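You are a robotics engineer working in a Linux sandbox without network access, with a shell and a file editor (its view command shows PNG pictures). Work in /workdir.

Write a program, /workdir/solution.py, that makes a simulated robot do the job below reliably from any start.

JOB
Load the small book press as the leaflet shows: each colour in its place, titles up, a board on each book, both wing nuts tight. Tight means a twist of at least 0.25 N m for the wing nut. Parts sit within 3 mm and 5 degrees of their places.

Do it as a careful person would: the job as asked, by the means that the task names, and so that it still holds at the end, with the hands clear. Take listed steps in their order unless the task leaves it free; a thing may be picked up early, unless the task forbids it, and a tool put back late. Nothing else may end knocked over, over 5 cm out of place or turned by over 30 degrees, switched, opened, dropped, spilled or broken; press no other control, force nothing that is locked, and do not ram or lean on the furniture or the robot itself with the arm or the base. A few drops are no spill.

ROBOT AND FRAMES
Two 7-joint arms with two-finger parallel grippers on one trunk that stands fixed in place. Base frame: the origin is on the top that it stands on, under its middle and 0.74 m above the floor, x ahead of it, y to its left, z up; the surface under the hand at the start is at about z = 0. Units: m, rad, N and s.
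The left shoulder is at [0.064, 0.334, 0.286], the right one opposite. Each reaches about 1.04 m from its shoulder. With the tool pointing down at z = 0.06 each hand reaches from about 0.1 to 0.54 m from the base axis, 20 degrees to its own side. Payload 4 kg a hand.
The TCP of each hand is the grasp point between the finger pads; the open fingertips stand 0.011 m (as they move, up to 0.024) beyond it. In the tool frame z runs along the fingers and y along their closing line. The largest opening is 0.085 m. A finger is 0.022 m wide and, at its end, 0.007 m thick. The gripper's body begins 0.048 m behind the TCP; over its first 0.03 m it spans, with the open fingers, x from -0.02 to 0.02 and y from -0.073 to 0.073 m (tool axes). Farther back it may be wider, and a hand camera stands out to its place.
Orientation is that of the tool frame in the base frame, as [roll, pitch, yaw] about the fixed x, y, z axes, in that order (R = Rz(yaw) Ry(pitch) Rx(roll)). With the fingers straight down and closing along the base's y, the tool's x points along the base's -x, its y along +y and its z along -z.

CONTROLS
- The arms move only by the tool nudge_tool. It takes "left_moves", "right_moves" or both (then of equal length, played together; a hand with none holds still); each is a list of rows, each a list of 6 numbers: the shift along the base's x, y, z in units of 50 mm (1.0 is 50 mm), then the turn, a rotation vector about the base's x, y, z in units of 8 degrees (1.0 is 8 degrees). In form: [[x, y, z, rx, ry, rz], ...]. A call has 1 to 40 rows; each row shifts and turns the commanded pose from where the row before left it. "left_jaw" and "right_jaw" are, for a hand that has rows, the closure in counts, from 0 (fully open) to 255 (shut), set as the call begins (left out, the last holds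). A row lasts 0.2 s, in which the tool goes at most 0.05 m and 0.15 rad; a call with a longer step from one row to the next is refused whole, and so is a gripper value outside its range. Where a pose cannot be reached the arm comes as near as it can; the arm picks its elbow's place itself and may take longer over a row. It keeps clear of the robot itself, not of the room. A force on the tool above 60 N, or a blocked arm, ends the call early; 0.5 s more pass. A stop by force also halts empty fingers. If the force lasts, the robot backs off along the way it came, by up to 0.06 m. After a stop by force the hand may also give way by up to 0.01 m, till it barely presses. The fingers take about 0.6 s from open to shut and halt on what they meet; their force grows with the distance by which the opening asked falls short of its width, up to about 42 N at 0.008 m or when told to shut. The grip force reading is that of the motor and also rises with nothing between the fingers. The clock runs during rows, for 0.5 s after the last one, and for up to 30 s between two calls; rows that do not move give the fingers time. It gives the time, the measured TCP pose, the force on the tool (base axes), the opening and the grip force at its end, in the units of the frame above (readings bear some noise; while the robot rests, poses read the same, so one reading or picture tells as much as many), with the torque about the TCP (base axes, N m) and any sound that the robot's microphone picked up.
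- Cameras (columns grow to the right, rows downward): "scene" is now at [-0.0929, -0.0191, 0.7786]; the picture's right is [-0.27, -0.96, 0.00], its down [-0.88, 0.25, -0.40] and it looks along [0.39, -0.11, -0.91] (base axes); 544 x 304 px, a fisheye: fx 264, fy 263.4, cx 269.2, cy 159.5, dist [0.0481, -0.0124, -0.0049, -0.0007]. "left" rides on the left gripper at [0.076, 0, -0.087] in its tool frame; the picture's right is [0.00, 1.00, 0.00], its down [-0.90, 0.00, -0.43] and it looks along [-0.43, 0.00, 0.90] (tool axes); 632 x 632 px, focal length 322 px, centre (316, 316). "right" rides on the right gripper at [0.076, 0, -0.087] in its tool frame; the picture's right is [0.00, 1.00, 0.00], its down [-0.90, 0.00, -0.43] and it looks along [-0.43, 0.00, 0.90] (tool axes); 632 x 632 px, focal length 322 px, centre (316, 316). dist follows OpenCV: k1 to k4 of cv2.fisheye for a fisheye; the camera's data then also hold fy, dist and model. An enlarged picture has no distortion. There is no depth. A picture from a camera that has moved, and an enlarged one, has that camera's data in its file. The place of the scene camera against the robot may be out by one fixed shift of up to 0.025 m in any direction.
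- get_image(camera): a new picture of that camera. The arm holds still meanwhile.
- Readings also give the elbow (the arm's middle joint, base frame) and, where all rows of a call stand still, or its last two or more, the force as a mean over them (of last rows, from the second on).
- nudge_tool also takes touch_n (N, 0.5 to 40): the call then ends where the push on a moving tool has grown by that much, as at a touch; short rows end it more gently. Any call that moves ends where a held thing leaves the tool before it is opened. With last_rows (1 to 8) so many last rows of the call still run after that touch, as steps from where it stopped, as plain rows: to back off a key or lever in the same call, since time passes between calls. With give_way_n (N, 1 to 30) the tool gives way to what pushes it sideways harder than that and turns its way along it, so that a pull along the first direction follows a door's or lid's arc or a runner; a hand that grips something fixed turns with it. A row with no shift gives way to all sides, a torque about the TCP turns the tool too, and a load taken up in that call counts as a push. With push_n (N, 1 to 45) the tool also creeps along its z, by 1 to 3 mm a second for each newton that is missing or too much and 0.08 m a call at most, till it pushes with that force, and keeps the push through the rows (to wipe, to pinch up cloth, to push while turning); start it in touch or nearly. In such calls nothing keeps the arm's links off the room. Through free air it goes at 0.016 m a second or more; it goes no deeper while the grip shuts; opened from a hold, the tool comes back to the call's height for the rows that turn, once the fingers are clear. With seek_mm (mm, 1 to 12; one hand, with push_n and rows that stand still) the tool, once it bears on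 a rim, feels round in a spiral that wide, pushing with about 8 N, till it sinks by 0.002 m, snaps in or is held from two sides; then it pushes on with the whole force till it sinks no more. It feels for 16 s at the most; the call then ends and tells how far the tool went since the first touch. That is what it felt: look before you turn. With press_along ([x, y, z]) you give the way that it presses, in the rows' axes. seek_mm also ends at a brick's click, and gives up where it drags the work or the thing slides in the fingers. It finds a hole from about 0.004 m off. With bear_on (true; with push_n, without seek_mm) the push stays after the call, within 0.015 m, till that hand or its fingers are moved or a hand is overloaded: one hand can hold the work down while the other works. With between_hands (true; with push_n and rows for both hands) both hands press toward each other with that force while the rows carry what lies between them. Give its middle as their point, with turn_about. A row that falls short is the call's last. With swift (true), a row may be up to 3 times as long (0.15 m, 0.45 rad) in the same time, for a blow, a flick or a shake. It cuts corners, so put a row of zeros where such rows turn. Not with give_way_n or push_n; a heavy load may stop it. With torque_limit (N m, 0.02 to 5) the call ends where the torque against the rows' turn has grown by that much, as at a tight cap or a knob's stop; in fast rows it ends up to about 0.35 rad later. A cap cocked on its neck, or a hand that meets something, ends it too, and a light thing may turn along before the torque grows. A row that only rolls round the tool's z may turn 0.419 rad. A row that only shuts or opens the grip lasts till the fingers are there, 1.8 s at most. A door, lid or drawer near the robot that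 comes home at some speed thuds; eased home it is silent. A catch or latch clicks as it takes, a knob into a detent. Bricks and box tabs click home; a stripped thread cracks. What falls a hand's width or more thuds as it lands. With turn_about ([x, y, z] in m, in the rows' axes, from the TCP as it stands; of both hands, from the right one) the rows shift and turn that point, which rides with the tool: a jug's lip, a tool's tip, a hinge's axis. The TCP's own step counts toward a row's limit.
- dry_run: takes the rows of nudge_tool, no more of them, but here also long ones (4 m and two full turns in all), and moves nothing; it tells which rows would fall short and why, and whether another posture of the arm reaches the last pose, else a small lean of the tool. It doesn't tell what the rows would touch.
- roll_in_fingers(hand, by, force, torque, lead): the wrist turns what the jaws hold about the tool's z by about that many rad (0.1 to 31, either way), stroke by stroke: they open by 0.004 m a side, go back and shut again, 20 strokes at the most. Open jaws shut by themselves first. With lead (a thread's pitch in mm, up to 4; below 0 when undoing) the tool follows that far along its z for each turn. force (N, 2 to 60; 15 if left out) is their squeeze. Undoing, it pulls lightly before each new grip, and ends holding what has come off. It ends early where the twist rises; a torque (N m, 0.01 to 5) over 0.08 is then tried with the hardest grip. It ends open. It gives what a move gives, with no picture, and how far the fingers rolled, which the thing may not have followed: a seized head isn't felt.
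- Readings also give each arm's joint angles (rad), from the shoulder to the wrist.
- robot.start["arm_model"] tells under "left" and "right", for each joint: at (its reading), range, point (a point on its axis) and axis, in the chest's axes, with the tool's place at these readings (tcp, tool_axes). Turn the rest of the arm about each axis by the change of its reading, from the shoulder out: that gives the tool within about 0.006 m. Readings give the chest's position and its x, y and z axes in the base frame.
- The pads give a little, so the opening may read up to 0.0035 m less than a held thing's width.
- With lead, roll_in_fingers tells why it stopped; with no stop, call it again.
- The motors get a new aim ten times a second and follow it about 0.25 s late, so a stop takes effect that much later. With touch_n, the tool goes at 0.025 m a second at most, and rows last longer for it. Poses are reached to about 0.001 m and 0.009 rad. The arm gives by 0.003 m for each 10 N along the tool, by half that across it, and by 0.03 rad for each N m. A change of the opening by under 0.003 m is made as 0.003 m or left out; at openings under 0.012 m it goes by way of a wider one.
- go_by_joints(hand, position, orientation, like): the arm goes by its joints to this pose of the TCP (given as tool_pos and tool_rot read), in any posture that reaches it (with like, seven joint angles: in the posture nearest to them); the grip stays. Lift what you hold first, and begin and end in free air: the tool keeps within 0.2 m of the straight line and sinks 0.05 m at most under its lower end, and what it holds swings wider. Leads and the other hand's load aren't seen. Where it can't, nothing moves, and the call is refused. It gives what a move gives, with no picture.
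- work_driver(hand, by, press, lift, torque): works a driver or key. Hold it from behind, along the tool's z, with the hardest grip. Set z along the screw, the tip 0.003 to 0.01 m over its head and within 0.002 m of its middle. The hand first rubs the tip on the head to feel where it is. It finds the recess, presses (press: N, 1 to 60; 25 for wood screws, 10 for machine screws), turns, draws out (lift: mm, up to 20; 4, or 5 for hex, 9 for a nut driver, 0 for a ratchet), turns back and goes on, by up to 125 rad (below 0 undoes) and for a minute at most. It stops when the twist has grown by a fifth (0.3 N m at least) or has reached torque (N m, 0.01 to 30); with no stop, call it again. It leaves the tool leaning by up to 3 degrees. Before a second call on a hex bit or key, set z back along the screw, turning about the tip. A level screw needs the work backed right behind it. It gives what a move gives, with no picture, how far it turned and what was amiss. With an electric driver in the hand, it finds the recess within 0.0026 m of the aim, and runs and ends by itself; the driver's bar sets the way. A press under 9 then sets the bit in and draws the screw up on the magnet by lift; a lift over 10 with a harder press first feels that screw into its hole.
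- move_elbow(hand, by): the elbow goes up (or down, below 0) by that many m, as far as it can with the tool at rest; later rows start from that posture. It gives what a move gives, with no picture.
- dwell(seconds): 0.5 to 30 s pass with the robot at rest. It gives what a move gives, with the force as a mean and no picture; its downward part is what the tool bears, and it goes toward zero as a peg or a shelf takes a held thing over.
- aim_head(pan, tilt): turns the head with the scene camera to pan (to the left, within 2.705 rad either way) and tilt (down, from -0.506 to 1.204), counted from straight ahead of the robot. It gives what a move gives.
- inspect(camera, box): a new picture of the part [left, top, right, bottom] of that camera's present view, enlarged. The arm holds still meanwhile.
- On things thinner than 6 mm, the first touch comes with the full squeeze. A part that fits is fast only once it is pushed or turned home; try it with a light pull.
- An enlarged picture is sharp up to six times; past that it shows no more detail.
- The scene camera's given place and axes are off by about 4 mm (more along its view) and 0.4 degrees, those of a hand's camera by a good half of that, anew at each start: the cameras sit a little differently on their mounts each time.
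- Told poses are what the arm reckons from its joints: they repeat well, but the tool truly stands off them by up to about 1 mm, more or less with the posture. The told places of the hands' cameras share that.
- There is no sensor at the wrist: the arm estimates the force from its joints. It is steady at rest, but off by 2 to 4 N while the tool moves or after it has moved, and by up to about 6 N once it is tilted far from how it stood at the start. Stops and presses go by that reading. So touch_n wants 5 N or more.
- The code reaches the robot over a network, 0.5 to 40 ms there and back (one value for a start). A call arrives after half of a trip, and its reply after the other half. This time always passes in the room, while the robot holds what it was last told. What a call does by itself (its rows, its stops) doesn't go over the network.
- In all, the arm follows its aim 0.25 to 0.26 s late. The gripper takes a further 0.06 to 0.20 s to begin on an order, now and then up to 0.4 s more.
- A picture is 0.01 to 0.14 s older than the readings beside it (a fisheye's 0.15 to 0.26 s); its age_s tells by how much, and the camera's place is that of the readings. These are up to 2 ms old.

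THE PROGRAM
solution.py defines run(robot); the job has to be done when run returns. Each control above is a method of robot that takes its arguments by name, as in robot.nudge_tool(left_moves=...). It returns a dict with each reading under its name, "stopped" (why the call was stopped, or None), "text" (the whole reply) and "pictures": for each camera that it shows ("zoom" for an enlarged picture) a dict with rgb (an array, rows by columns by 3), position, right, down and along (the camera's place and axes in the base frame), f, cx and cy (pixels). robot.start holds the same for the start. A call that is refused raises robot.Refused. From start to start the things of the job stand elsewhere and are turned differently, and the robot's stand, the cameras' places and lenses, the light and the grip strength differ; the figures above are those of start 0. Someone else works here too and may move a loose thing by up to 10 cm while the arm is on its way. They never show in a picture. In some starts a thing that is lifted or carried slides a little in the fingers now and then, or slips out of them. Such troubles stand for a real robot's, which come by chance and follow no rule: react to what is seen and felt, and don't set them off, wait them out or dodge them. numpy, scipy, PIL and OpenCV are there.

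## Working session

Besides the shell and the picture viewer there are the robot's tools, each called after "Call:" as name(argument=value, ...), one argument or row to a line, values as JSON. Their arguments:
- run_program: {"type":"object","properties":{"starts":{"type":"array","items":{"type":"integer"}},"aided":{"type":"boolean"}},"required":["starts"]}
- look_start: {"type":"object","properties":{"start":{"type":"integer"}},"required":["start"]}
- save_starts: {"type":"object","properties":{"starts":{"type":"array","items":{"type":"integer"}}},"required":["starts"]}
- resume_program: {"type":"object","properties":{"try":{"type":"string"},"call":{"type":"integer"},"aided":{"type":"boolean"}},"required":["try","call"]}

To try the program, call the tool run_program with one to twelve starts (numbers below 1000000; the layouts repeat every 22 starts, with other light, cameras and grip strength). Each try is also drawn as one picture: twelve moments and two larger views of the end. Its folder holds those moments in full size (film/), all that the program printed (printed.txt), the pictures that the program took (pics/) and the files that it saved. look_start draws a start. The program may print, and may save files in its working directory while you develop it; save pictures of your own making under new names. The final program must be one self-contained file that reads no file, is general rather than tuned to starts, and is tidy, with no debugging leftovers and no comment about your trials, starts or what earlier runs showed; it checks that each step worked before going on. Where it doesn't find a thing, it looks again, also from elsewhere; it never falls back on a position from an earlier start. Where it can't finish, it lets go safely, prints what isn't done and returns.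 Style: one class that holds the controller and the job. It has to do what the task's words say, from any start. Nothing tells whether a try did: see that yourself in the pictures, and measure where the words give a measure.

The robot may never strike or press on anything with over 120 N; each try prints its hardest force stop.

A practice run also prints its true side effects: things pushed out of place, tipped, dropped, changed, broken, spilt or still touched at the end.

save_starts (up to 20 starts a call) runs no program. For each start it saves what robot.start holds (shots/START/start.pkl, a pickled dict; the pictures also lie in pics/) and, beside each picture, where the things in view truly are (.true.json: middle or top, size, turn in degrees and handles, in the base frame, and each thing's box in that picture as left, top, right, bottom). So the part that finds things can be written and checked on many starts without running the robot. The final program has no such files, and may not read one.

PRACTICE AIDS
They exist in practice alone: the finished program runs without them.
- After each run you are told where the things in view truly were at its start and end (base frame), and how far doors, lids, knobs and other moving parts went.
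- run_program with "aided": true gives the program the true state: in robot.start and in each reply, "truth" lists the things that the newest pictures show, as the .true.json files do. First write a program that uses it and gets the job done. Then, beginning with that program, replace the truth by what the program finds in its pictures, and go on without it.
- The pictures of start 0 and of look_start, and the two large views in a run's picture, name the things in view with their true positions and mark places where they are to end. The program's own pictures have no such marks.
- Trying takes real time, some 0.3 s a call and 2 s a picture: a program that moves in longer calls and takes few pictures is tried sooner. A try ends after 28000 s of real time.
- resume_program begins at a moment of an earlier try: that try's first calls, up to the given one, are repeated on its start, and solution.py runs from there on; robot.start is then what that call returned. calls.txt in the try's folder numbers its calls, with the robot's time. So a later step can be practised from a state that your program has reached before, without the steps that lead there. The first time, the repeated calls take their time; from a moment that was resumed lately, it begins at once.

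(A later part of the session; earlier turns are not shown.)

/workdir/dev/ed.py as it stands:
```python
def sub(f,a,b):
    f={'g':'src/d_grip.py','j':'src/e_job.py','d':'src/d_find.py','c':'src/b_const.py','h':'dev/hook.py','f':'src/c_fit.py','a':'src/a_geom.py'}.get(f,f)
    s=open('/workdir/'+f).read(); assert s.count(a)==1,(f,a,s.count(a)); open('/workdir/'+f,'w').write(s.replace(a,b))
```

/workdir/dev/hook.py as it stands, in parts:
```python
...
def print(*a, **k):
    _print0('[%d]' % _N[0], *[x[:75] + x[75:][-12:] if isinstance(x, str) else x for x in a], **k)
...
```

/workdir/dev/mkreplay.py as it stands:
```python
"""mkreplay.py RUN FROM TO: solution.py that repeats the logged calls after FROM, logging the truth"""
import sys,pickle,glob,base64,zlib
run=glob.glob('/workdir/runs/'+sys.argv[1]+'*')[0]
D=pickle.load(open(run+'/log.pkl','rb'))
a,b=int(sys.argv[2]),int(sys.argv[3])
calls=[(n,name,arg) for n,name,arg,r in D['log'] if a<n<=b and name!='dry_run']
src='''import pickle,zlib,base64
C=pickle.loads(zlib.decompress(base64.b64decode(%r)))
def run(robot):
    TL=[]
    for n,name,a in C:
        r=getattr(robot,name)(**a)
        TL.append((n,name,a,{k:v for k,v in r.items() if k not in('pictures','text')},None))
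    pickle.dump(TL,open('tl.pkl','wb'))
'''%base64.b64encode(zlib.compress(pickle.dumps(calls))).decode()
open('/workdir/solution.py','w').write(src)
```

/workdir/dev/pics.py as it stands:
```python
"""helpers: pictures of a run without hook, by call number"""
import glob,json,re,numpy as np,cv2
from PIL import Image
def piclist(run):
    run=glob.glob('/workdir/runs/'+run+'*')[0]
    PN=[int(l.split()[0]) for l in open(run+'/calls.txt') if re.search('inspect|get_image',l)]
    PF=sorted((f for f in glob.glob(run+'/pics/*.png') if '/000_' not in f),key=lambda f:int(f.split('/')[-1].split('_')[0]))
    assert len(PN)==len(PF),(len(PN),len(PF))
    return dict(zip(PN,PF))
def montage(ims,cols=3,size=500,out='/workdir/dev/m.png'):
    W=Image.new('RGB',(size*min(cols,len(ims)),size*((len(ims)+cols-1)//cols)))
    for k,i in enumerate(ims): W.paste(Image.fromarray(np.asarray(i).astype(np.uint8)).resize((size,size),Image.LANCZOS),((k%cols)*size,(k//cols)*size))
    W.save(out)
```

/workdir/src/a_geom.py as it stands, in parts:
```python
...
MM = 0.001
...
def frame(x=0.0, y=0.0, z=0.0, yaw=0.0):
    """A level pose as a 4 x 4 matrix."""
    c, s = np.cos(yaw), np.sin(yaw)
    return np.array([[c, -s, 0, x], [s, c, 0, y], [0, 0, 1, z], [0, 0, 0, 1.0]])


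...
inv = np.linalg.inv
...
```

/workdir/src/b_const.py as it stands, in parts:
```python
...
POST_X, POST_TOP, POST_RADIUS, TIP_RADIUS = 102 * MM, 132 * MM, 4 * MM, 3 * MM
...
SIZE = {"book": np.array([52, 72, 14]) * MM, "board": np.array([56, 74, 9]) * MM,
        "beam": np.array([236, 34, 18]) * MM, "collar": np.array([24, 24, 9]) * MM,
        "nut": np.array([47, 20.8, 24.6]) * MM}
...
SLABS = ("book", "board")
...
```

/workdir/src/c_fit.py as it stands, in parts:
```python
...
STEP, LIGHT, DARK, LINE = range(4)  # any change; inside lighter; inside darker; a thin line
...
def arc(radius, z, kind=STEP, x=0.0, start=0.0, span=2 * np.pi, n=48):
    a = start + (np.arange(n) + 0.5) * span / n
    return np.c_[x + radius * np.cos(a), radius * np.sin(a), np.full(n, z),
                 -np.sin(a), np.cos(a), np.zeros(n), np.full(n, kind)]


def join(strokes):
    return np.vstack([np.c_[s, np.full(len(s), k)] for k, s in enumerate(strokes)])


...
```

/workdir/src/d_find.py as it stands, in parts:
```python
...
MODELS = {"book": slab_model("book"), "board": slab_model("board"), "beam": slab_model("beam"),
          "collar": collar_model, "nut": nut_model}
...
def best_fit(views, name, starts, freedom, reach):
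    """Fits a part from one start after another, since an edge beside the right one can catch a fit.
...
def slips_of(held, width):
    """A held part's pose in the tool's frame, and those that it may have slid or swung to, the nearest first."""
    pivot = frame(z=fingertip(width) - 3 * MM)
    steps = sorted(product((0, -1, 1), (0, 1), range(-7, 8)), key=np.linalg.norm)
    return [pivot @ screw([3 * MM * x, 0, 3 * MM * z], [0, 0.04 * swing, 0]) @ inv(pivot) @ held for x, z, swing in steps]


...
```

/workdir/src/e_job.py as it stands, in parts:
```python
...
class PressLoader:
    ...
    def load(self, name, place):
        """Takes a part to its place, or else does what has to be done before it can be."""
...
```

```bash
cd /workdir && python3 - <<'E'
import pickle,numpy as np,sys
np.set_printoptions(precision=1,suppress=True,linewidth=200)
L=pickle.load(open('runs/067_start108/log.pkl','rb'))
for n,name,a,r in L['log']:
    if 372<=n<380 or 331<=n<337:
        if name!='nudge_tool': print(n,name,end='; '); continue
        h='left' if 'left_moves' in a else 'right'
        print('\n',n,h[0],np.array(r[h+'_tool_pos'])*1e3,np.degrees(r[h+'_tool_rot']),'w%.1f'%(1e3*r[h+'_grip_width']),r[h+'_contact_force'],(r['stopped'] or '')[:12],end=' ')
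print()
sys.path.insert(0,'dev')
from pics import *
P=piclist('067_start108')
ims=[]
for k in (305,306,312,313,372,373):
    im=np.array(Image.open(P[k]).convert('RGB'))
    for f in L['fits']:
        if f['n']==k:
            print(k,f['model'][:30],np.round(f['pose'][:3,3]*1e3,1),round(np.degrees(np.arctan2(f['pose'][1,0],f['pose'][0,0])),2),round(float(f['support']),2),'start',np.round(f['start'][:3,3]*1e3,1))
    fs=[f for f in L['fits'] if f['n']==k]
    best={}
    for f in fs:
        if f['model'] not in best or f['support']>best[f['model']]['support']: best[f['model']]=f
    for f,c in zip(best.values(),[(0,255,0),(255,0,255),(0,255,255)]):
        for u,v in f['uv']: cv2.circle(im,(int(round(u)),int(round(v))),1,c,-1)
    ims.append(im)
montage(ims,cols=3,size=600)
E
```

```text
 331 r [ 442.  -393.9  190.4] [179.9  -0.5 -92.8] w34.0 [-1.0, -0.2, -1.4]  
 332 r [ 441.6 -393.3   79.8] [179.9  -0.1 -92.4] w34.0 [-1.5, -0.2, -1.3]  
 333 r [ 442.  -393.3   33.9] [179.9  -0.4 -92.4] w34.0 [-0.9, -0.4, -0.3] stopped in r 
 334 r [ 441.9 -393.4   33.9] [179.9   0.1 -92.4] w44.4 [-0.9, -1.1, -0.2]  
 335 r [ 441.6 -393.3   58.8] [-180.     0.1  -92.4] w44.4 [-1.5, -0.3, -1.5]  
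 336 r [ 441.5 -393.2   58.6] [179.9   0.1 -92.4] w44.4 [-1.7, -0.3, -1.6]  372 get_image; 373 inspect; 
 374 r [ 299.4 -122.3  169.7] [-179.9   -0.5   24.6] w34.0 [-1.4, -2.3, -2.5]  
 375 r [ 299.3 -121.3  165.3] [-179.9   -0.6   24.6] w34.0 [-0.5, -1.1, -0.9]  
 376 r [ 298.9 -121.1  164.7] [-179.9   -1.1   24.2] w34.0 [-1.5, -1.2, -1.7]  
 377 r [ 299.1 -122.   165.3] [-179.6   -0.7   24.3] w34.0 [-0.8, -0.8, -1.6]  
 378 r [ 298.  -121.8  164.9] [-180.    -0.4   24.8] w34.0 [-0.1, -1.9, -0.8]  
 379 r [ 299.3 -121.3  165. ] [179.7  -0.9  24.2] w34.0 [-2.3, 0.4, -2.5]  
305 slab_model.<locals>.model [ 313.  -152.7  144.8] -154.9 0.9 start [ 313.5 -153.2  144.7]
305 slab_model.<locals>.model [ 313.1 -152.6  144.8] -154.91 0.9 start [ 313.3 -153.3  144.7]
305 slab_model.<locals>.model [ 313.  -152.7  144.7] -154.89 0.9 start [ 313.8 -153.1  144.7]
305 slab_model.<locals>.model [ 313.4 -152.9  142.8] -154.64 0.74 start [ 313.6 -153.1  141.7]
305 slab_model.<locals>.model [ 310.5 -153.9  144.7] -154.93 0.81 start [ 310.8 -154.4  144.7]
305 slab_model.<locals>.model [ 316.1 -151.2  144.8] -154.91 0.93 start [ 316.3 -151.9  144.7]
305 slab_model.<locals>.model [ 313.1 -153.2  142. ] -155.41 0.53 start [ 313.3 -153.3  141.7]
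305 slab_model.<locals>.model [ 313.5 -153.   142.3] -154.54 0.69 start [ 313.8 -153.   141.7]
305 slab_model.<locals>.model [ 310.5 -153.9  144.8] -154.94 0.83 start [ 310.6 -154.5  144.7]
305 slab_model.<locals>.model [ 311.9 -153.2  144.7] -154.9 0.87 start [ 311.1 -154.3  144.7]
305 slab_model.<locals>.model [ 310.7 -154.1  142.8] -154.65 0.67 start [ 310.8 -154.4  141.7]
305 slab_model.<locals>.model [ 313.3 -152.5  144.8] -154.93 0.88 start [ 316.  -152.   144.7]
305 slab_model.<locals>.model [ 316.9 -150.8  144.8] -154.91 0.97 start [ 316.5 -151.8  144.7]
305 press_model.<locals>.model [ 298.3 -121.2    0.3] -155.4 0.91 start [ 298.7 -121.3    0.3]
306 PressLoader.sight_post.<locals [ 298.4 -121.     0.3] -155.4 1.0 start [ 298.3 -121.2    0.3]
312 slab_model.<locals>.model [ 313.6 -153.6  144.5] -155.07 0.96 start [ 313.5 -153.4  144.4]
312 press_model.<locals>.model [ 298.4 -121.7    0.3] -155.22 0.9 start [ 298.7 -121.3    0.3]
313 PressLoader.sight_post.<locals [ 298.6 -121.6    0.3] -155.22 1.0 start [ 298.4 -121.7    0.3]
372 slab_model.<locals>.model [ 312.8 -153.3  142.2] -155.15 0.91 start [ 313.5 -153.4  144. ]
372 slab_model.<locals>.model [ 312.8 -153.7  143.4] -154.99 0.74 start [ 313.2 -153.5  144. ]
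372 slab_model.<locals>.model [ 312.9 -153.3  142. ] -155.16 0.91 start [ 313.7 -153.2  144. ]
372 slab_model.<locals>.model [ 313.1 -153.2  141.5] -155.19 0.91 start [ 313.5 -153.4  141. ]
372 slab_model.<locals>.model [ 310.7 -154.3  142.1] -155.17 0.81 start [ 310.7 -154.6  144. ]
372 slab_model.<locals>.model [ 317.  -151.4  142.2] -155.13 0.94 start [ 316.2 -152.1  144. ]
372 slab_model.<locals>.model [ 313.2 -153.2  141.5] -155.2 0.91 start [ 313.2 -153.5  141. ]
372 slab_model.<locals>.model [ 313.1 -153.2  141.5] -155.17 0.9 start [ 313.8 -153.2  141. ]
372 slab_model.<locals>.model [ 310.8 -154.6  143.4] -155.02 0.68 start [ 310.5 -154.7  144. ]
372 slab_model.<locals>.model [ 312.8 -153.3  142.3] -155.15 0.89 start [ 311.  -154.5  144. ]
372 slab_model.<locals>.model [ 310.9 -154.3  141.4] -155.21 0.82 start [ 310.8 -154.6  141. ]
372 slab_model.<locals>.model [ 316.1 -152.2  143.6] -154.92 0.75 start [ 315.9 -152.2  144. ]
372 slab_model.<locals>.model [ 316.3 -152.1  143.8] -155.5 0.72 start [ 316.5 -152.   144. ]
372 slab_model.<locals>.model [ 316.4 -151.7  141.5] -155.19 0.95 start [ 316.2 -152.1  141. ]
372 press_model.<locals>.model [ 298.6 -121.6    0.3] -155.34 0.9 start [ 298.7 -121.3    0.3]
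373 PressLoader.sight_post.<locals [ 298.6 -121.4    0.3] -155.34 1.0 start [ 298.6 -121.6    0.3]
```

View /workdir/dev/m.png

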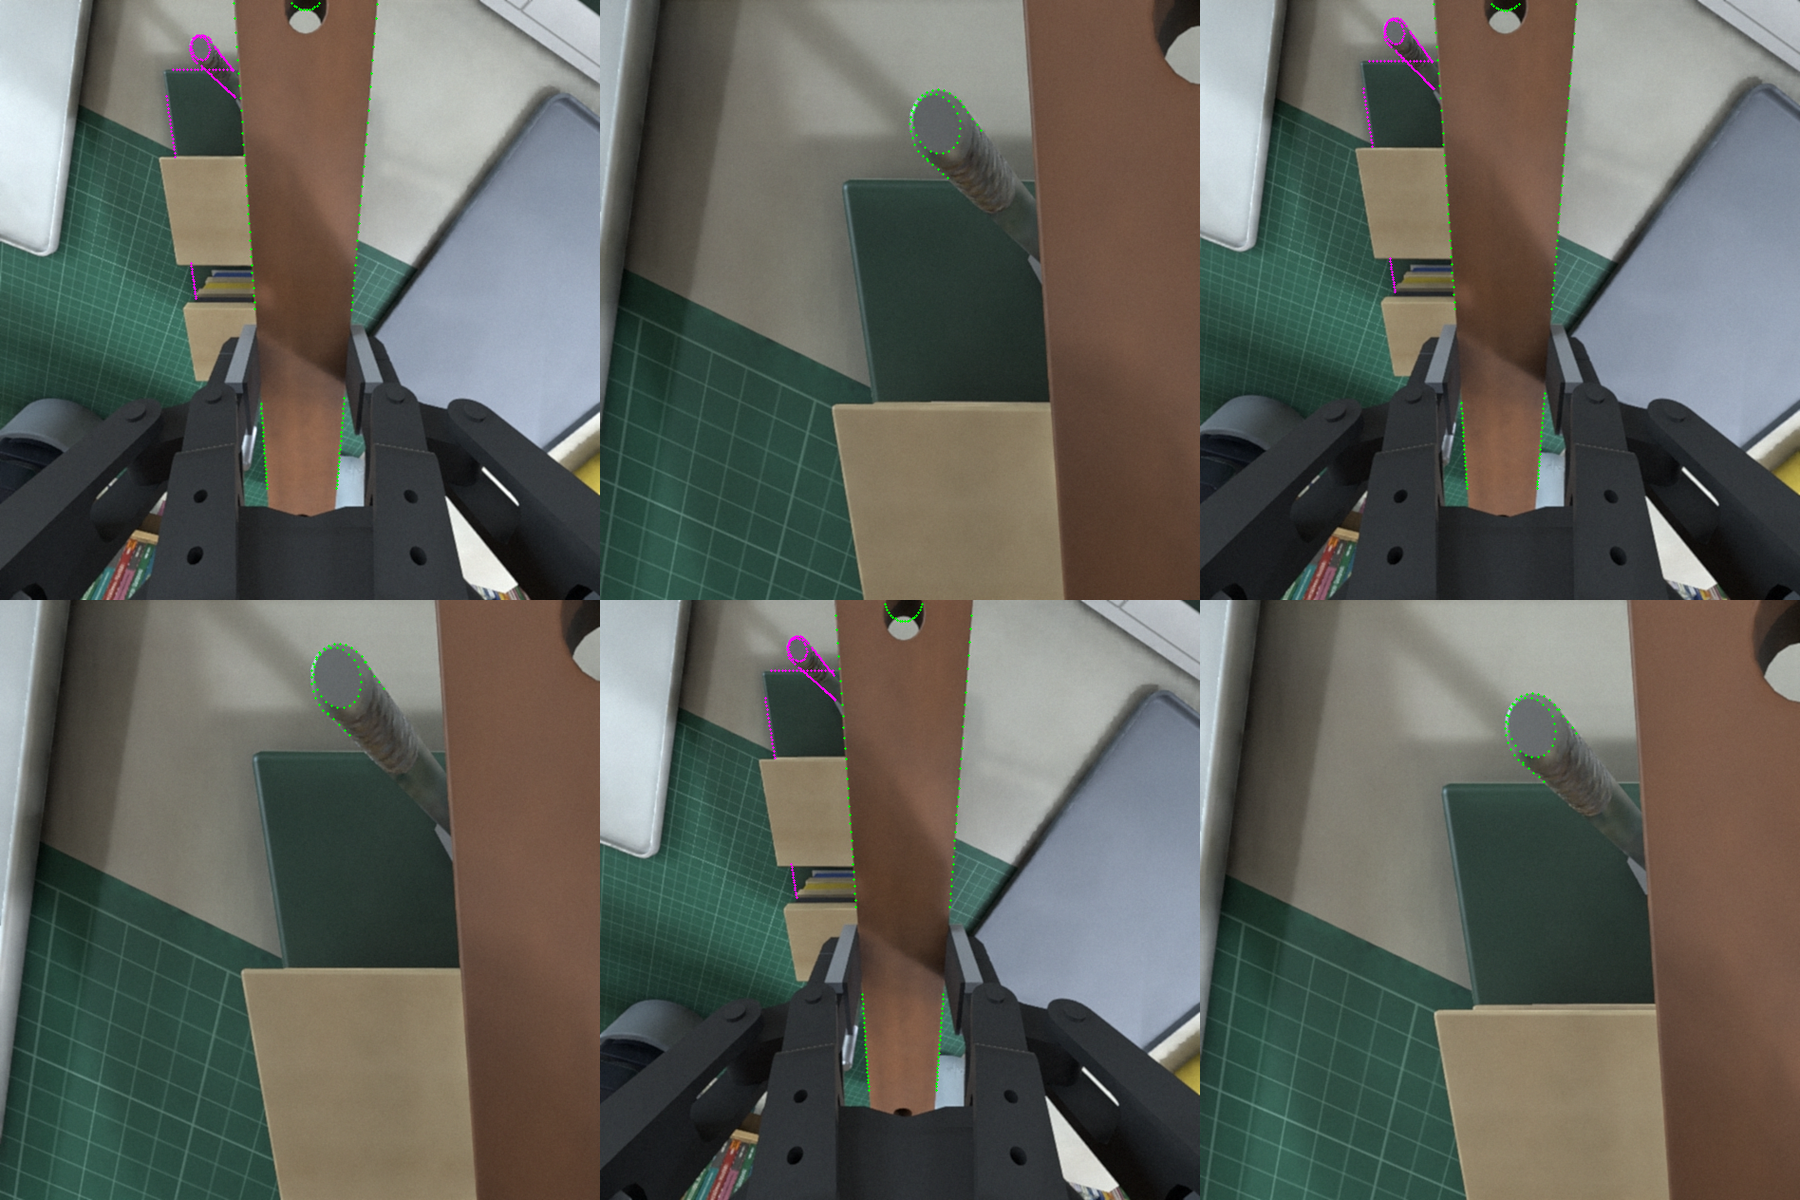

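```bash
cd /workdir && cat src/c_fit.py | sed -n 1,143p; sed -n '/^def slab_model/,/^def collar/p' src/d_find.py
```

```text
# ---------------------------------------------------------------- fitting a model to pictures
# A model is an array with a row for each point on an edge: place (3), direction (3), kind and
# the number of its stroke. Outlines run anticlockwise, so that the inside is on their left.

STEP, LIGHT, DARK, LINE = range(4)  # any change; inside lighter; inside darker; a thin line


def stroke(a, b, kind=STEP, pitch=1.5 * MM):
    a, b = np.asarray(a, float), np.asarray(b, float)
    length = np.linalg.norm(b - a)
    n = max(3, int(length / pitch))
    points = a + np.linspace(0.06, 0.94, n)[:, None] * (b - a)
    return np.c_[points, np.tile((b - a) / length, (n, 1)), np.full(n, kind)]


def corners(half_x, half_y, z, x=0.0, y=0.0):
    return np.array([[x - half_x, y - half_y, z], [x + half_x, y - half_y, z],
                     [x + half_x, y + half_y, z], [x - half_x, y + half_y, z]])


def outline(points, kind=STEP, pitch=1.5 * MM):
    return [stroke(a, b, kind, pitch) for a, b in zip(points, np.roll(points, -1, 0))]


def arc(radius, z, kind=STEP, x=0.0, start=0.0, span=2 * np.pi, n=48):
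    a = start + (np.arange(n) + 0.5) * span / n
    return np.c_[x + radius * np.cos(a), radius * np.sin(a), np.full(n, z),
                 -np.sin(a), np.cos(a), np.zeros(n), np.full(n, kind)]


def join(strokes):
    return np.vstack([np.c_[s, np.full(len(s), k)] for k, s in enumerate(strokes)])


def pixels(view, points):
    """Where points of the camera's frame lie in the picture."""
    return view.centre + view.f * points[..., :2] / np.maximum(points[..., 2:], 1e-3)


def sample(image, uv):
    uv = uv.astype(np.float32)
    return cv2.remap(image, uv[..., 0], uv[..., 1], cv2.INTER_LINEAR, borderMode=cv2.BORDER_REPLICATE)


def in_sight(view, uv, margin=2):
    size = np.array(view.image.shape[1::-1])
    inside = np.all((uv >= margin) & (uv < size - 1 - margin), -1)
    at = np.clip(np.rint(uv).astype(int), 0, size - 1)
    return inside & view.clear[at[..., 1], at[..., 0]]


def find_edges(view, pose, model, reach):
    """Looks across each of the model's edges, as far as reach, for its like in the picture."""
    to_camera = inv(view.camera) @ pose
    rows = model(inv(to_camera)[:3, 3])
    points = carry(to_camera, rows[:, :3])
    uv = pixels(view, points)
    along = pixels(view, points + 1e-4 * rows[:, 3:6] @ to_camera[:3, :3].T) - uv
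    along /= np.linalg.norm(along, axis=1, keepdims=True) + 1e-12
    seen = in_sight(view, uv)
    rows, uv, along, depth = rows[seen], uv[seen], along[seen], points[seen, 2]
    if len(rows) < 8:
        return None
    across = np.c_[-along[:, 1], along[:, 0]]
    scale = view.f / np.median(depth)
    span = max(2.5, reach * scale)
    step = max(0.5, span / 16)
    blur = float(np.round(max(0.8, step), 1))
    if blur not in view.blurred:
        view.blurred[blur] = cv2.GaussianBlur(view.image, (0, 0), blur)
    lag = max(1, int(round(1.0 / step)))
    wide = max(lag, int(round(max(1.5, 0.6 * MM * scale) / step)))
    n = int(np.ceil(span / step))
    offsets = np.arange(-n - wide, n + wide + 1) * step
    line = uv[:, None] + offsets[None, :, None] * across[:, None]
    side = max(1.0, min(0.4 * MM * scale, 2.0)) * along[:, None]
    profile = sum(sample(view.blurred[blur], line + k * side) for k in (-1, 0, 1)) / 3

    def shifted(k):
        return profile[:, wide + k:wide + k + 2 * n + 1]

    light = shifted(0).mean((1, 2))[:, None] + 20
    change = (shifted(-lag) - shifted(lag)) / light[..., None]
    ridge = np.sqrt(np.maximum(((shifted(0) - shifted(-wide)) * (shifted(0) - shifted(wide))).mean(-1), 0)) / light
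    kind = rows[:, 6:7]
    response = np.select([kind == STEP, kind == LIGHT, kind == DARK],
                         [np.sqrt((change ** 2).mean(-1)), change.mean(-1), -change.mean(-1)], ridge - 0.01)
    response = np.maximum(response, 0)
    pooled = response.copy()
    for number in np.unique(rows[:, 7]):
        own = rows[:, 7] == number
        pooled[own] = cv2.blur(np.sqrt(response[own]), (1, 5), borderType=cv2.BORDER_REPLICATE) ** 2
    peaks = (pooled[:, 1:-1] >= pooled[:, :-2]) & (pooled[:, 1:-1] > pooled[:, 2:])
    near = np.exp(-1.5 * (np.arange(1 - n, n) / n) ** 2)
    best = np.argmax(np.sqrt(pooled[:, 1:-1]) * peaks * near, 1) + 1
    each = np.arange(len(rows))
    left, top, right = (pooled[each, best + k] for k in (-1, 0, 1))
    fine = np.clip(0.5 * (left - right) / np.minimum(left - 2 * top + right, -1e-9), -0.5, 0.5)
    found = peaks.any(1) & (top > 0.018)
    return SimpleNamespace(points=rows[:, :3], stroke=rows[:, 7], across=across, scale=scale,
                           weight=found * np.minimum(1, top / 0.06),
                           at=uv + ((best - n + fine) * step)[:, None] * across)


def misses(view, pose, edges):
    """How far (m) the model's edges lie from those found, and how that changes with the model's
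    pose and with the camera's, each moved in its own frame."""
    to_camera = inv(view.camera) @ pose
    points = carry(to_camera, edges.points)
    miss = np.sum((pixels(view, points) - edges.at) * edges.across, 1) / edges.scale
    slope = np.c_[edges.across, -np.sum(edges.across * points[:, :2], 1) / points[:, 2]]
    slope *= view.f / points[:, 2:] / edges.scale
    own = slope @ to_camera[:3, :3]
    return miss, np.c_[own, np.cross(edges.points, own)], -np.c_[slope, np.cross(points, slope)]


def fit(views, pose, model, freedom, reach=4 * MM, mount_freedom=None):
    """Moves a model onto its edges in the pictures. Freedom is how far the pose may be wrong, in
    its own frame. With mount_freedom the camera's place on the hand is put right as well."""
    first, mend = pose, np.eye(4)
    told = [view.camera for view in views]
    spread = np.r_[freedom, np.full(6, 1e-9) if mount_freedom is None else mount_freedom]
    grain = max(0.12 * MM, 0.45 * np.linalg.norm(told[0][:3, 3] - pose[:3, 3]) / views[0].f)
    reaches = [r for r in reach * 0.6 ** np.arange(8) if r > 0.7 * MM] + [0.7 * MM] * 2
    for reach in reaches:
        found = [(view, edges) for view in views if (edges := find_edges(view, pose, model, reach))]
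        if not found:
            return SimpleNamespace(pose=pose, mend=mend, support=0.0, strength=0.0)
        weight = np.concatenate([edges.weight for _, edges in found])
        for soft in np.maximum(grain, reach * np.array([0.5, 0.3, 0.2, 0.15])):
            miss, by_pose, by_mount = (np.concatenate(x) for x in zip(*(misses(v, pose, e) for v, e in found)))
            trust = weight / (1 + (miss / soft) ** 2) ** 2 / (5 * soft) ** 2
            slope = np.c_[by_pose, by_mount]
            gone = np.concatenate([np.r_[d[:3, 3], rotvec(d)] for d in (inv(first) @ pose, mend)])
            stiffness = slope.T @ (slope * trust[:, None]) + np.diag(spread ** -2.0)
            change = -np.linalg.solve(stiffness, slope.T @ (trust * miss) + gone / spread ** 2)
            pose, mend = pose @ screw(change[:3], change[3:6]), mend @ screw(change[6:9], change[9:])
            for view, camera in zip(views, told):
                view.camera = camera @ mend
    met = weight * (np.abs(miss) < 2.5 * grain)
    return SimpleNamespace(pose=pose, mend=mend, support=np.mean(met > 0), strength=np.mean(met))
def slab_model(kind):
    size = SIZE[kind]
    half, middle = size / 2 - 0.12 * MM, np.array([0, 0, size[2] / 2])

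    def model(eye):
        toward = eye - middle

        def shows(axis, sign):
            return (sign * toward[axis] - half[axis]) * np.delete(size, axis).min() > 0.5 * MM * np.linalg.norm(toward)

        strokes = []
        for (along, a, b), sign_a, sign_b in product(((0, 1, 2), (1, 0, 2), (2, 0, 1)), (-1, 1), (-1, 1)):
            if (shows(a, sign_a) or shows(b, sign_b)) and (along < 2 or abs(toward[2]) < np.hypot(*toward[:2])):
                ends = np.zeros((2, 3))
                ends[:, along], ends[:, a], ends[:, b] = (-1, 1), sign_a, sign_b
                strokes.append(stroke(*(middle + ends * half), pitch=3 * MM if kind == "beam" else 1.5 * MM))
        if kind == "beam":
            strokes += [arc(4.85 * MM, size[2] * (toward[2] > 0), DARK, x) for x in (-POST_X, POST_X)]
        return join(strokes)
    return model


def cover_model(eye):
    """A book's front cover with its printed border."""
    z = SIZE["book"][2]
    return join(outline(corners(20.15 * MM, 30.65 * MM, z, x=1.45 * MM), LINE, 1 * MM)
                + outline(corners(25.85 * MM, 35.8 * MM, z - 0.2 * MM), STEP, 2.5 * MM))


def flanks(radius, low, high, eye, x=0.0):
    toward = np.arctan2(eye[1], eye[0] - x)
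    aside = radius * np.array([-np.sin(toward), np.cos(toward), 0])
    return [stroke([x, 0, low] + k * aside, [x, 0, high] + k * aside, pitch=2 * MM) for k in (-1, 1)]


def drum_strokes(radius, bore, height, eye):
    near, far = (height, 0) if eye[2] > height / 2 else (0, height)
    toward = np.arctan2(eye[1], eye[0])
    strokes = [arc(radius, near), arc(bore, near, n=32), arc(radius, far, start=toward - 1, span=2, n=18)]
    return strokes + flanks(radius, 0, height, eye) * int(abs(eye[2]) < np.hypot(*eye[:2]))


def collar_model(eye):
```

```bash
cd /workdir && grep -n "^def " src/d_find.py; sed -n '/^def measure(/,/^def search/p' src/d_find.py | head -120
```

```text
5:def kind_of(name):
9:def size_of(name):
13:def box_of(pose, size):
18:def cloud(pose, size, pitch=4 * MM):
24:def gaps(pose, size, points):
29:def middle_of(name, pose):
33:def floor_of(name, pose):
45:def turned(name, roll, pitch=0, yaw=0):
52:def resting(name, roll, pitch):
58:def overlap(a, b):
65:def places():
80:def slab_model(kind):
102:def cover_model(eye):
109:def flanks(radius, low, high, eye, x=0.0):
115:def drum_strokes(radius, bore, height, eye):
122:def collar_model(eye):
126:def wing_rims(half=WING_HALF):
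131:def nut_model(eye):
141:def post_strokes(eye, x, low):
151:def rounded_strokes(size, eye, rounding, y=0.0, z=0.0):
161:def patch_strokes(x):
165:def fence_box():
170:def patches_model(eye):
174:def press_model(loaded):
188:def unhidden(rows, eye, boxes):
205:def grid(xs, ys, z):
209:def colour_points(name):
219:def part_stencil(name, rest=(0, 0)):
228:def press_stencil(empty):
239:def tint(view, rgb):
244:def likeness(tints, name):
253:def colours_at(view, pose, points):
260:def search(view, stencil, floor, middle, half, most):
316:def relief(views, middle, half):
337:def facing(view, pose):
343:def lettering(views, pose):
356:def right_way_round(views, pose):
369:def colour_match(view, name, pose):
386:def overshoot(view, pose):
395:def best_fit(views, name, starts, freedom, reach):
409:def shifts_of(pose, steps=(1, 3)):
415:def slips_of(held, width):
422:def measure(views, name, pose, freedom, reach=4 * MM):
439:def measure_lying(view, name, pose, freedom, reach, least):
449:def nut_on_post(view, seat):
def measure(views, name, pose, freedom, reach=4 * MM):
    """A part's pose from its edges, starting from a near one, with how sure it is from 0 to 1."""
    freedom = np.array(freedom) * [1, 1, 1, 1, 1, 1e-4 if name == "collar" else 1]
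    part = fit(views, pose, MODELS[kind_of(name)], freedom, reach)
    if name in BOOKS:
        pose, titled = right_way_round(views, part.pose)
        if pose is None:
            part.support = 0.0
        elif titled and min(facing(view, pose) for view in views) > 0.35:
            part = best_fit(views, name, shifts_of(pose), freedom, 2 * MM)
        else:
            part.pose = pose
    part.name = name
    part.merit = part.support * max(colour_match(view, name, part.pose) for view in views)
    return part


def measure_lying(view, name, pose, freedom, reach, least):
    """Measures a loose part, and in doubt from a little higher and lower too: one picture tells the height least well."""
    parts = []
    for rise in (0, 2 * MM, -2 * MM):
        parts.append(measure([view], name, raised(pose, rise), freedom, reach))
        if parts[-1].support >= least:
            break
    return max(parts, key=lambda part: part.support)


def nut_on_post(view, seat):
    """The pose of a nut on the post of a seat, if there is one. Its height follows from where the
    post's tip shows in its bore."""
    guesses = [pose @ frame(yaw=yaw * DEG) for rise in (0, 4 * MM) for yaw in (-10, 0, 10)
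               for _, pose in search(view, part_stencil("nut"), seat[2, 3] + rise, seat[:2, 3], 6 * MM, 1)]
    nuts = [measure([view], "nut", pose, [0.002, 0.002, 0.003, 0.002, 0.002, 0.2], 2 * MM) for pose in guesses]
    nut = max(nuts, key=lambda nut: nut.merit, default=None)
    if nut is None or nut.merit < 0.8 * SURE:
        return None
    hub, top = carry(nut.pose, [0, 0, HUB_HEIGHT]), seat[2, 3] + POST_TOP - NUT_SEAT
    ray = (view.camera[:3, 3] - hub) / (view.camera[2, 3] - hub[2])
    tips = [fit([view], frame(*(hub + ray * rise)[:2], top), lambda eye: join([arc(TIP_RADIUS, 0)]),
                [0.001, 0.001] + [1e-6] * 4, 0.7 * MM) for rise in np.arange(-4, 4.1, 0.5) * MM]
    tip = max(tips, key=lambda tip: tip.support)
    if tip.support > 0.7:
        hub = hub + ray * ((tip.pose[:2, 3] - hub[:2]) @ ray[:2]) / (ray[:2] @ ray[:2])
    return frame(*hub[:2], hub[2] - HUB_HEIGHT, yaw_of(nut.pose))
```

```bash
cd /workdir && sed -n 384,421p src/d_find.py; cat dev/off.py
```

```text
def overshoot(view, pose):
    """The share of a board's rim that has another colour than the rest, so that it is no part of it."""
    half, middle = SIZE["board"] / 2, middle_of("board", np.eye(4))
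    edges = MODELS["board"](carry(inv(pose), view.camera[:3, 3]))[:, :3] - middle
    rgb, seen = colours_at(view, pose, np.vstack([np.clip(edges, inset - half, half - inset) + middle for inset in (1 * MM, 2 * MM)]))
    tints = tint(view, rgb[seen])
    return np.mean(np.clip(np.linalg.norm(tints - np.median(tints, 0), axis=1) / 0.1 - 1, 0, 1)) if seen.any() else 1.0


def best_fit(views, name, starts, freedom, reach):
    """Fits a part from one start after another, since an edge beside the right one can catch a fit.
    The first start is the likeliest, so its fit stands unless another one is clearly better."""
    fits = []
    for start in starts:
        found = fit(views, start, cover_model if name in BOOKS else MODELS[name], freedom, reach)
        if name == "board":
            found.strength -= 1.5 * np.mean([overshoot(view, found.pose) for view in views])
        fits.append(found)
        if found.strength > FULL:
            break
    return max(fits, key=lambda each: each.strength + 0.07 * (each is fits[0]))


def shifts_of(pose, steps=(1, 3)):
    """A pose, and those that lie up to so many steps of a few millimetres beside it."""
    xs, ys = (sorted(range(n, -n - 1, -1), key=abs) for n in steps)
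    return [pose @ frame(x * 4.5 * MM, y * 3 * MM) for x, y in product(xs, ys)]


def slips_of(held, width):
    """A held part's pose in the tool's frame, and those that it may have slid or swung to, the nearest first."""
    pivot = frame(z=fingertip(width) - 3 * MM)
    steps = sorted(product((0, -1, 1), (0, 1), range(-7, 8)), key=np.linalg.norm)
    return [pivot @ screw([3 * MM * x, 0, 3 * MM * z], [0, 0.04 * swing, 0]) @ inv(pivot) @ held for x, z, swing in steps]


"""offline views from a run without hook"""
import sys,glob,json,numpy as np
sys.path.insert(0,'/workdir/dev')
from pics import *
exec(''.join(open(f).read() for f in sorted(glob.glob('/workdir/src/*.py'))))
np.set_printoptions(suppress=True,precision=2,linewidth=200)
def view_of(f):
    J=json.load(open(f[:-4]+'.json')); rgb=np.array(Image.open(f).convert('RGB'))
    return SimpleNamespace(image=rgb.astype(np.float32),camera=camera_of(J),f=J['f'],centre=np.array([J['cx'],J['cy']])-0.5,clear=np.ones(rgb.shape[:2],bool),blurred={},cast=np.zeros(2,np.float32))
def draw(v,pose,model,reach=0.7*MM):
    im=v.image.astype(np.uint8).copy(); k=2; im=cv2.resize(im,None,fx=k,fy=k,interpolation=cv2.INTER_CUBIC)
    e=find_edges(v,pose,model,reach); m=misses(v,pose,e)[0]
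    grain=max(0.12*MM,0.45*np.linalg.norm(v.camera[:3,3]-pose[:3,3])/v.f)
    uv=pixels(v,carry(inv(v.camera)@pose,e.points))
    for p,w,d in zip(uv,e.weight,m):
        cv2.circle(im,tuple(int(round(x)) for x in (p+0.5)*k-0.5),2,(0,160,0) if w>0 and abs(d)<2.5*grain else (255,0,0) if w>0 else (0,0,255),-1)
    return im
```

```bash
cd /workdir && cat > dev/beam_eval.py <<'E'
import sys,pickle,glob; sys.path.insert(0,'/workdir/dev')
exec(open('/workdir/dev/off.py').read())
from multiprocessing import Pool
old=MODELS['beam']
def variant(kind,bottom):
    def model(eye):
        rows=old(eye); rows=rows[rows[:,6]!=DARK]; top=SIZE['beam'][2]
        near,far=(top,0) if eye[2]>top/2 else (0,top); S=[]
        for x in (-POST_X,POST_X):
            rim=arc(4.85*MM,far,x=x); th=rim[:,:3]+(eye-rim[:,:3])*(near-far)/(eye[2]-far)
            S+=[arc(4.85*MM,near,kind,x)]+[rim[np.hypot(th[:,0]-x,th[:,1])<4.6*MM]]*bottom
        J=join(S); J[:,7]+=20
        return np.vstack([rows,J])
    return model
V={'old':old,'step':variant(STEP,0),'both':variant(STEP,1)}
def job(d):
    try: L=pickle.load(open(d+'/log.pkl','rb')); P=piclist(d.split('/')[-1])
    except Exception as e: return []
    out=[]; seen=set()
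    tools={}; last=None
    for n,name,a,r in L['log']:
        if name=='nudge_tool' and not isinstance(r,str): last=(r,'left' if 'left_moves' in a else 'right')
        tools[n]=last
    for f in L.get('fits',[]):
        n=f['n']
        if n in seen or 'slab' not in f['model'] or n not in P or f['start'][2,3]<0.13 or f['start'][2,3]>0.165: continue
        r,h=tools[n]; w=r[h+'_grip_width']
        if abs(w-0.034)>0.003: continue
        seen.add(n)
        tool=frame(*r[h+'_tool_pos']); tool[:3,:3]=Rotation.from_euler('xyz',r[h+'_tool_rot']).as_matrix()
        rgb=np.array(Image.open(P[n]).convert('RGB')).astype(np.float32)
        v=SimpleNamespace(image=rgb,camera=f['camera'],f=f['f'],centre=f['centre'],cast=f['cast'],blurred={},clear=np.unpackbits(f['clear'])[:rgb.shape[0]*rgb.shape[1]].reshape(rgb.shape[:2]).astype(bool))
        held=inv(tool)@f['start']; closing=np.abs(held[1,:2]); fr=np.r_[0.005-0.002*closing,0.002,0.012+0.04*closing,0.03]
        row=[d.split('/')[-1],n]
        for k,m in V.items():
            MODELS['beam']=m
            for sh in (0,3,-3):
                g=best_fit([v],'beam',[tool@s for s in slips_of(frame(sh*MM)@held,w)],fr,3*MM)
                row.append((inv(tool)@g.pose)[0,3]*1e3-held[0,3]*1e3)
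            row.append(g.support)
        out.append(row)
    return out
if __name__=='__main__':
    D=sorted(glob.glob('/workdir/runs/067*')+glob.glob('/workdir/runs/058*')+glob.glob('/workdir/runs/05[23]*'))
    with Pool(8) as p: R=sum(p.map(job,D),[])
    for r in R:
        a=np.array(r[2:]).reshape(-1,4)
        if np.ptp(a[:,:3])>1.2 or a[:,3].min()<0.7: print(r[0],r[1],' | '.join('%.1f %.1f %.1f s%.2f'%tuple(x) for x in a))
    A=np.array([r[2:] for r in R]).reshape(len(R),-1,4); print(len(R),'median abs',np.median(np.abs(A[:,:,0]),0),'support',A[:,:,3].mean(0),A[:,:,3].min(0))
E
nproc; time python3 dev/beam_eval.py
```

```text
2
052_start78 344 -1.3 3.7 -1.3 s0.90 | -1.5 -1.5 -1.6 s1.00 | -1.3 -1.3 -1.3 s1.00
052_start79 337 0.7 5.4 0.7 s0.88 | 0.7 0.7 0.7 s0.91 | 0.8 0.3 0.8 s0.90
052_start80 338 -0.5 3.9 -0.5 s0.92 | -0.9 3.9 -0.9 s1.00 | -0.3 3.9 -0.5 s0.94
052_start81 306 -0.0 3.4 -0.0 s0.91 | -0.4 -0.4 -0.4 s0.99 | -0.4 7.2 -0.4 s1.00
053_start87 433 -0.2 -0.2 -2.3 s0.88 | -0.2 -0.2 -0.2 s1.00 | -0.1 -0.1 -0.1 s0.99
053_start92 529 -0.4 3.1 -0.4 s0.92 | -0.4 -0.4 -0.4 s0.95 | -0.3 -0.3 -0.4 s0.98
053_start94 315 0.3 5.4 0.3 s0.87 | 0.3 0.4 0.4 s0.97 | 0.4 0.4 0.4 s0.98
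053_start95 332 0.1 2.6 0.1 s0.90 | 0.1 3.8 0.1 s0.92 | 0.8 0.2 0.8 s0.92
058_start100 304 -1.0 3.5 -1.0 s0.92 | -1.4 3.5 -1.4 s0.98 | -0.9 6.2 -0.9 s0.95
058_start104 335 -0.9 3.8 -0.9 s0.91 | -0.9 3.8 -1.5 s0.88 | -0.9 3.6 -0.9 s0.91
058_start105 304 1.1 1.2 -1.2 s0.86 | 0.8 1.2 0.8 s0.95 | 1.2 1.2 1.2 s1.00
067_start108 305 4.0 3.2 -0.3 s0.90 | -0.2 4.1 -0.2 s1.00 | 0.1 4.1 0.0 s0.97
067_start108 312 0.0 3.0 -4.2 s0.90 | 0.0 3.0 -4.3 s1.00 | 0.0 3.0 -4.0 s0.99
067_start108 324 0.1 3.0 -4.0 s0.89 | 0.1 3.0 -4.1 s1.00 | 0.1 3.0 -3.3 s0.90
067_start108 372 -0.6 4.0 -0.2 s0.91 | -0.4 4.0 -0.5 s1.00 | 0.3 4.0 -0.5 s0.91
067_start112 425 0.3 3.5 0.6 s0.92 | -0.1 -0.1 -0.1 s1.00 | 0.2 0.5 0.2 s0.99
067_start115 311 0.1 4.4 0.1 s0.93 | -0.3 4.2 -0.3 s0.96 | 0.3 0.2 0.2 s0.94
067_start116 309 0.3 6.2 -2.5 s0.84 | 0.4 0.4 0.4 s0.99 | 1.3 6.1 0.5 s0.89
47 median abs [0.39 0.41 0.42] support [0.91 0.97 0.97] [0.84 0.88 0.89]
real	2m11.245s
user	4m10.150s
sys	0m2.914s
```

```bash
cd /workdir && python3 - <<'E'
import sys; sys.path.insert(0,'dev')
from ed import sub
sub('d','size[2] * (toward[2] > 0), DARK, x)','size[2] * (toward[2] > 0), x=x)')
sub('g','''    offsets = (0, -10, 10, -20, 20) if kind in SLABS else (0, -20, 20) if kind == "beam" else (0,)
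''','''    offsets = (0, -10, 10, -20, 20) if kind in SLABS else (8, 20) if kind == "beam" else (0,)  # a beam's hole stays in view
''')
E
grep -n "DARK\|LIGHT" src/*.py | cut -c1-140; python3 dev/mkreplay.py 067_start108 577 800
```

```text
src/c_fit.py:7:STEP, LIGHT, DARK, LINE = range(4)  # any change; inside lighter; inside darker; a thin line
src/c_fit.py:88:    response = np.select([kind == STEP, kind == LIGHT, kind == DARK],
src/d_find.py:162:    return outline(corners(*PATCH / 2, BASE[2] + 0.2 * MM, x=x), LIGHT)
```

Call:
resume_program(
  try="067_start108",
  call=577,
  aided=true,
)

```text
start 108: the program ran to its end; ended at 1429 s after 223 calls; force stops 0; side effects: none; picture: runs/068_start108/film.png
truly, at the start (base frame, m): small book press middle [0.299, -0.121, 0.066], turned -155.0 degrees; miniature book middle [0.37, 0.17, 0.011], turned -88.0 degrees; pressing board middle [0.266, -0.303, 0.009], turned -95.0 degrees; miniature book middle [0.272, 0.252, 0.011], turned -93.0 degrees; pressing board middle [0.262, -0.385, 0.009], turned -92.0 degrees; miniature book middle [0.272, 0.088, 0.011], turned -89.0 degrees; pressing board middle [0.257, -0.467, 0.009], turned -90.0 degrees; miniature book middle [0.37, 0.088, 0.011], turned -88.0 degrees; pressing board middle [0.364, -0.308, 0.009], turned -95.0 degrees; miniature book middle [0.272, 0.17, 0.011], turned -93.0 degrees; pressing board middle [0.359, -0.39, 0.009], turned -92.0 degrees; miniature book middle [0.37, 0.252, 0.011], turned -89.0 degrees; pressing board middle [0.355, -0.472, 0.009], turned -90.0 degrees; press beam middle [0.442, -0.394, 0.013], turned -93.0 degrees; steel collar middle [0.45, 0.195, 0.009], turned -90.0 degrees; steel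 collar middle [0.45, 0.145, 0.009], turned -90.0 degrees
truly, at the end (base frame, m): small book press middle [0.299, -0.122, 0.066], turned -155.0 degrees; miniature book middle [0.337, -0.104, 0.029], turned -155.0 degrees; pressing board middle [0.261, -0.14, 0.086], turned 26.0 degrees; miniature book middle [0.338, -0.103, 0.052], turned -155.0 degrees; pressing board middle [0.337, -0.105, 0.04], turned 25.0 degrees; miniature book middle [0.262, -0.14, 0.052], turned -155.0 degrees; pressing board middle [0.261, -0.141, 0.063], turned 26.0 degrees; miniature book middle [0.337, -0.104, 0.075], turned -155.0 degrees; pressing board middle [0.334, -0.104, 0.086], turned 15.0 degrees; miniature book middle [0.261, -0.14, 0.075], turned -155.0 degrees; pressing board middle [0.337, -0.104, 0.063], turned 25.0 degrees; press beam middle [0.3, -0.122, 0.1], turned 26.0 degrees; steel collar middle [0.207, -0.166, 0.114], turned -114.0 degrees; steel collar middle [0.392, -0.079, 0.113], turned -125.0 degrees; wing nut middle [0.391, -0.079, 0.132], turned 85.0 degrees; wing nut middle [0.207, -0.166, 0.132], turned -16.0 degrees
```

```bash
cd /workdir && python3 dev/mkreplay.py 067_start115 493 724
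```

```text
(no output)
```

Call:
resume_program(
  try="067_start115",
  call=493,
  aided=true,
)

```text
start 115: the program ran to its end; ended at 1326 s after 231 calls; force stops 0; side effects: none; picture: runs/069_start115/film.png
truly, at the start (base frame, m): small book press middle [0.357, -0.135, 0.066], turned 176.0 degrees; miniature book middle [0.37, 0.12, 0.011], turned -88.0 degrees; pressing board middle [0.269, -0.375, 0.009], turned -92.0 degrees; miniature book middle [0.272, 0.202, 0.011], turned -93.0 degrees; pressing board middle [0.269, -0.457, 0.009], turned -89.0 degrees; miniature book middle [0.272, 0.038, 0.011], turned -89.0 degrees; pressing board middle [0.268, -0.539, 0.009], turned -87.0 degrees; miniature book middle [0.37, 0.038, 0.011], turned -88.0 degrees; pressing board middle [0.367, -0.375, 0.009], turned -92.0 degrees; miniature book middle [0.272, 0.12, 0.011], turned -93.0 degrees; pressing board middle [0.367, -0.457, 0.009], turned -89.0 degrees; miniature book middle [0.37, 0.202, 0.011], turned -89.0 degrees; pressing board middle [0.366, -0.539, 0.009], turned -87.0 degrees; press beam middle [0.45, -0.458, 0.013], turned -90.0 degrees; steel collar middle [0.45, 0.145, 0.009], turned -90.0 degrees; steel collar middle [0.45, 0.095, 0.009], turned -90.0 degrees
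truly, at the end (base frame, m): small book press middle [0.357, -0.135, 0.066], turned 176.0 degrees; miniature book middle [0.399, -0.139, 0.029], turned 176.0 degrees; pressing board middle [0.4, -0.138, 0.063], turned -4.0 degrees; pressing board middle [0.316, -0.133, 0.04], turned -4.0 degrees; miniature book middle [0.4, -0.139, 0.052], turned 176.0 degrees; pressing board middle [0.316, -0.13, 0.086], turned -4.0 degrees; miniature book middle [0.316, -0.133, 0.052], turned 176.0 degrees; pressing board middle [0.315, -0.131, 0.063], turned -4.0 degrees; miniature book middle [0.4, -0.139, 0.075], turned 176.0 degrees; pressing board middle [0.4, -0.138, 0.04], turned -4.0 degrees; miniature book middle [0.316, -0.132, 0.075], turned 176.0 degrees; pressing board middle [0.399, -0.137, 0.086], turned -4.0 degrees; press beam middle [0.358, -0.134, 0.1], turned -4.0 degrees; steel collar middle [0.256, -0.129, 0.114], turned -124.0 degrees; steel collar middle [0.46, -0.142, 0.113], turned -124.0 degrees; wing nut middle [0.459, -0.143, 0.132], turned 2.0 degrees
```

```bash
cd /workdir && cat > dev/tl2.py <<'E'
"""timeline of what moved, in the press's frame as at the first call"""
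import pickle,numpy as np,sys,glob
T=pickle.load(open(glob.glob('/workdir/runs/'+sys.argv[1]+'*')[0]+'/tl.pkl','rb'))
P0=None; last={}
for n,name,a,r,t in T:
    tr=t or r.get('truth')
    if isinstance(tr,dict): tr=tr['things']
    P=[x for x in tr or [] if x['name']=='small book press']
    if not P: continue
    P0=P0 or P[0]; c=np.array(P0['centre'][:2]); y=np.radians(P0['yaw']); R=np.array([[np.cos(y),np.sin(y)],[-np.sin(y),np.cos(y)]])
    h='left' if 'left_moves' in a else 'right'; ch=[]
    for x in tr:
        if x['name'] not in('miniature book','pressing board','small book press'): continue
        p=R@(np.array(x['centre'][:2])-c)*1e3; s=np.sign(p[0])*(x is not P[0]); k=('LPR'[int(s)+1],int(round((x['centre'][2]-0.029)/0.0115)))
        v=np.array([p[0]-42*s,p[1],((x['yaw']-P0['yaw']+90)%180-90)*0.7])
        if k in last and np.abs(v-last[k]).max()>1.3: ch.append('%s%d %.0f,%.0f/%.0f'%(*k,v[0],v[1],v[2]/0.7)); last[k]=v
        last.setdefault(k,v)
    side=''
    if h+'_tool_pos' in r: side='LR'[int((R@(np.array(r[h+'_tool_pos'][:2])-c))[0]>0)]
    if name=='inspect': print(n,'look',end=' ; ' if not ch else ' ')
    if ch or (r.get('stopped') and 'torque_limit' in a): print(n,r.get('clock'),side,'w%.0f'%(1e3*r.get(h+'_grip_width',0)),('STOP' if r.get('stopped') else 'tq') if 'torque_limit' in a else '',' '.join(ch))
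E
python3 dev/tl2.py 068; echo; echo; python3 dev/tl2.py 069
```

```text
579 look ; 604 look ; 637 1160.7 R w21 tq L5 3,2/0
641 look ; 651 1180.2 L w21 tq R4 0,0/0
656 1191.4 L w21 tq L5 4,3/0
665 look ; 678 1222.2 R w21 STOP 
684 look ; 712 look ; 714 look ; 716 look ; 718 look ; 720 look ; 722 look ; 738 1305.9 L w21 tq R4 1,-1/-1
741 1312.7 L w21  L5 5,4/0
748 1328.6 L w21 tq L4 0,1/0 L5 7,4/0
757 look ; 763 1361.5 R w20 tq R5 0,1/1 R2 -0,2/0 R3 1,2/1 L5 9,7/1 R4 0,1/0
782 look ; 786 1412.8 L w76  L5 10,5/-8
787 1416.1 L w75  L5 3,1/-10
788 1417.0 L w75  L5 3,-1/-10
796 look ; 798 look ; 800 look ; 

497 look ; 532 look ; 569 look ; 590 look ; 608 1113.5 R w21 STOP 
617 look ; 629 1148.9 L w21 STOP 
640 look ; 642 look ; 644 look ; 674 look ; 708 look ; 710 look ; 712 look ; 714 look ; 720 look ; 722 look ; 724 look ; 
```

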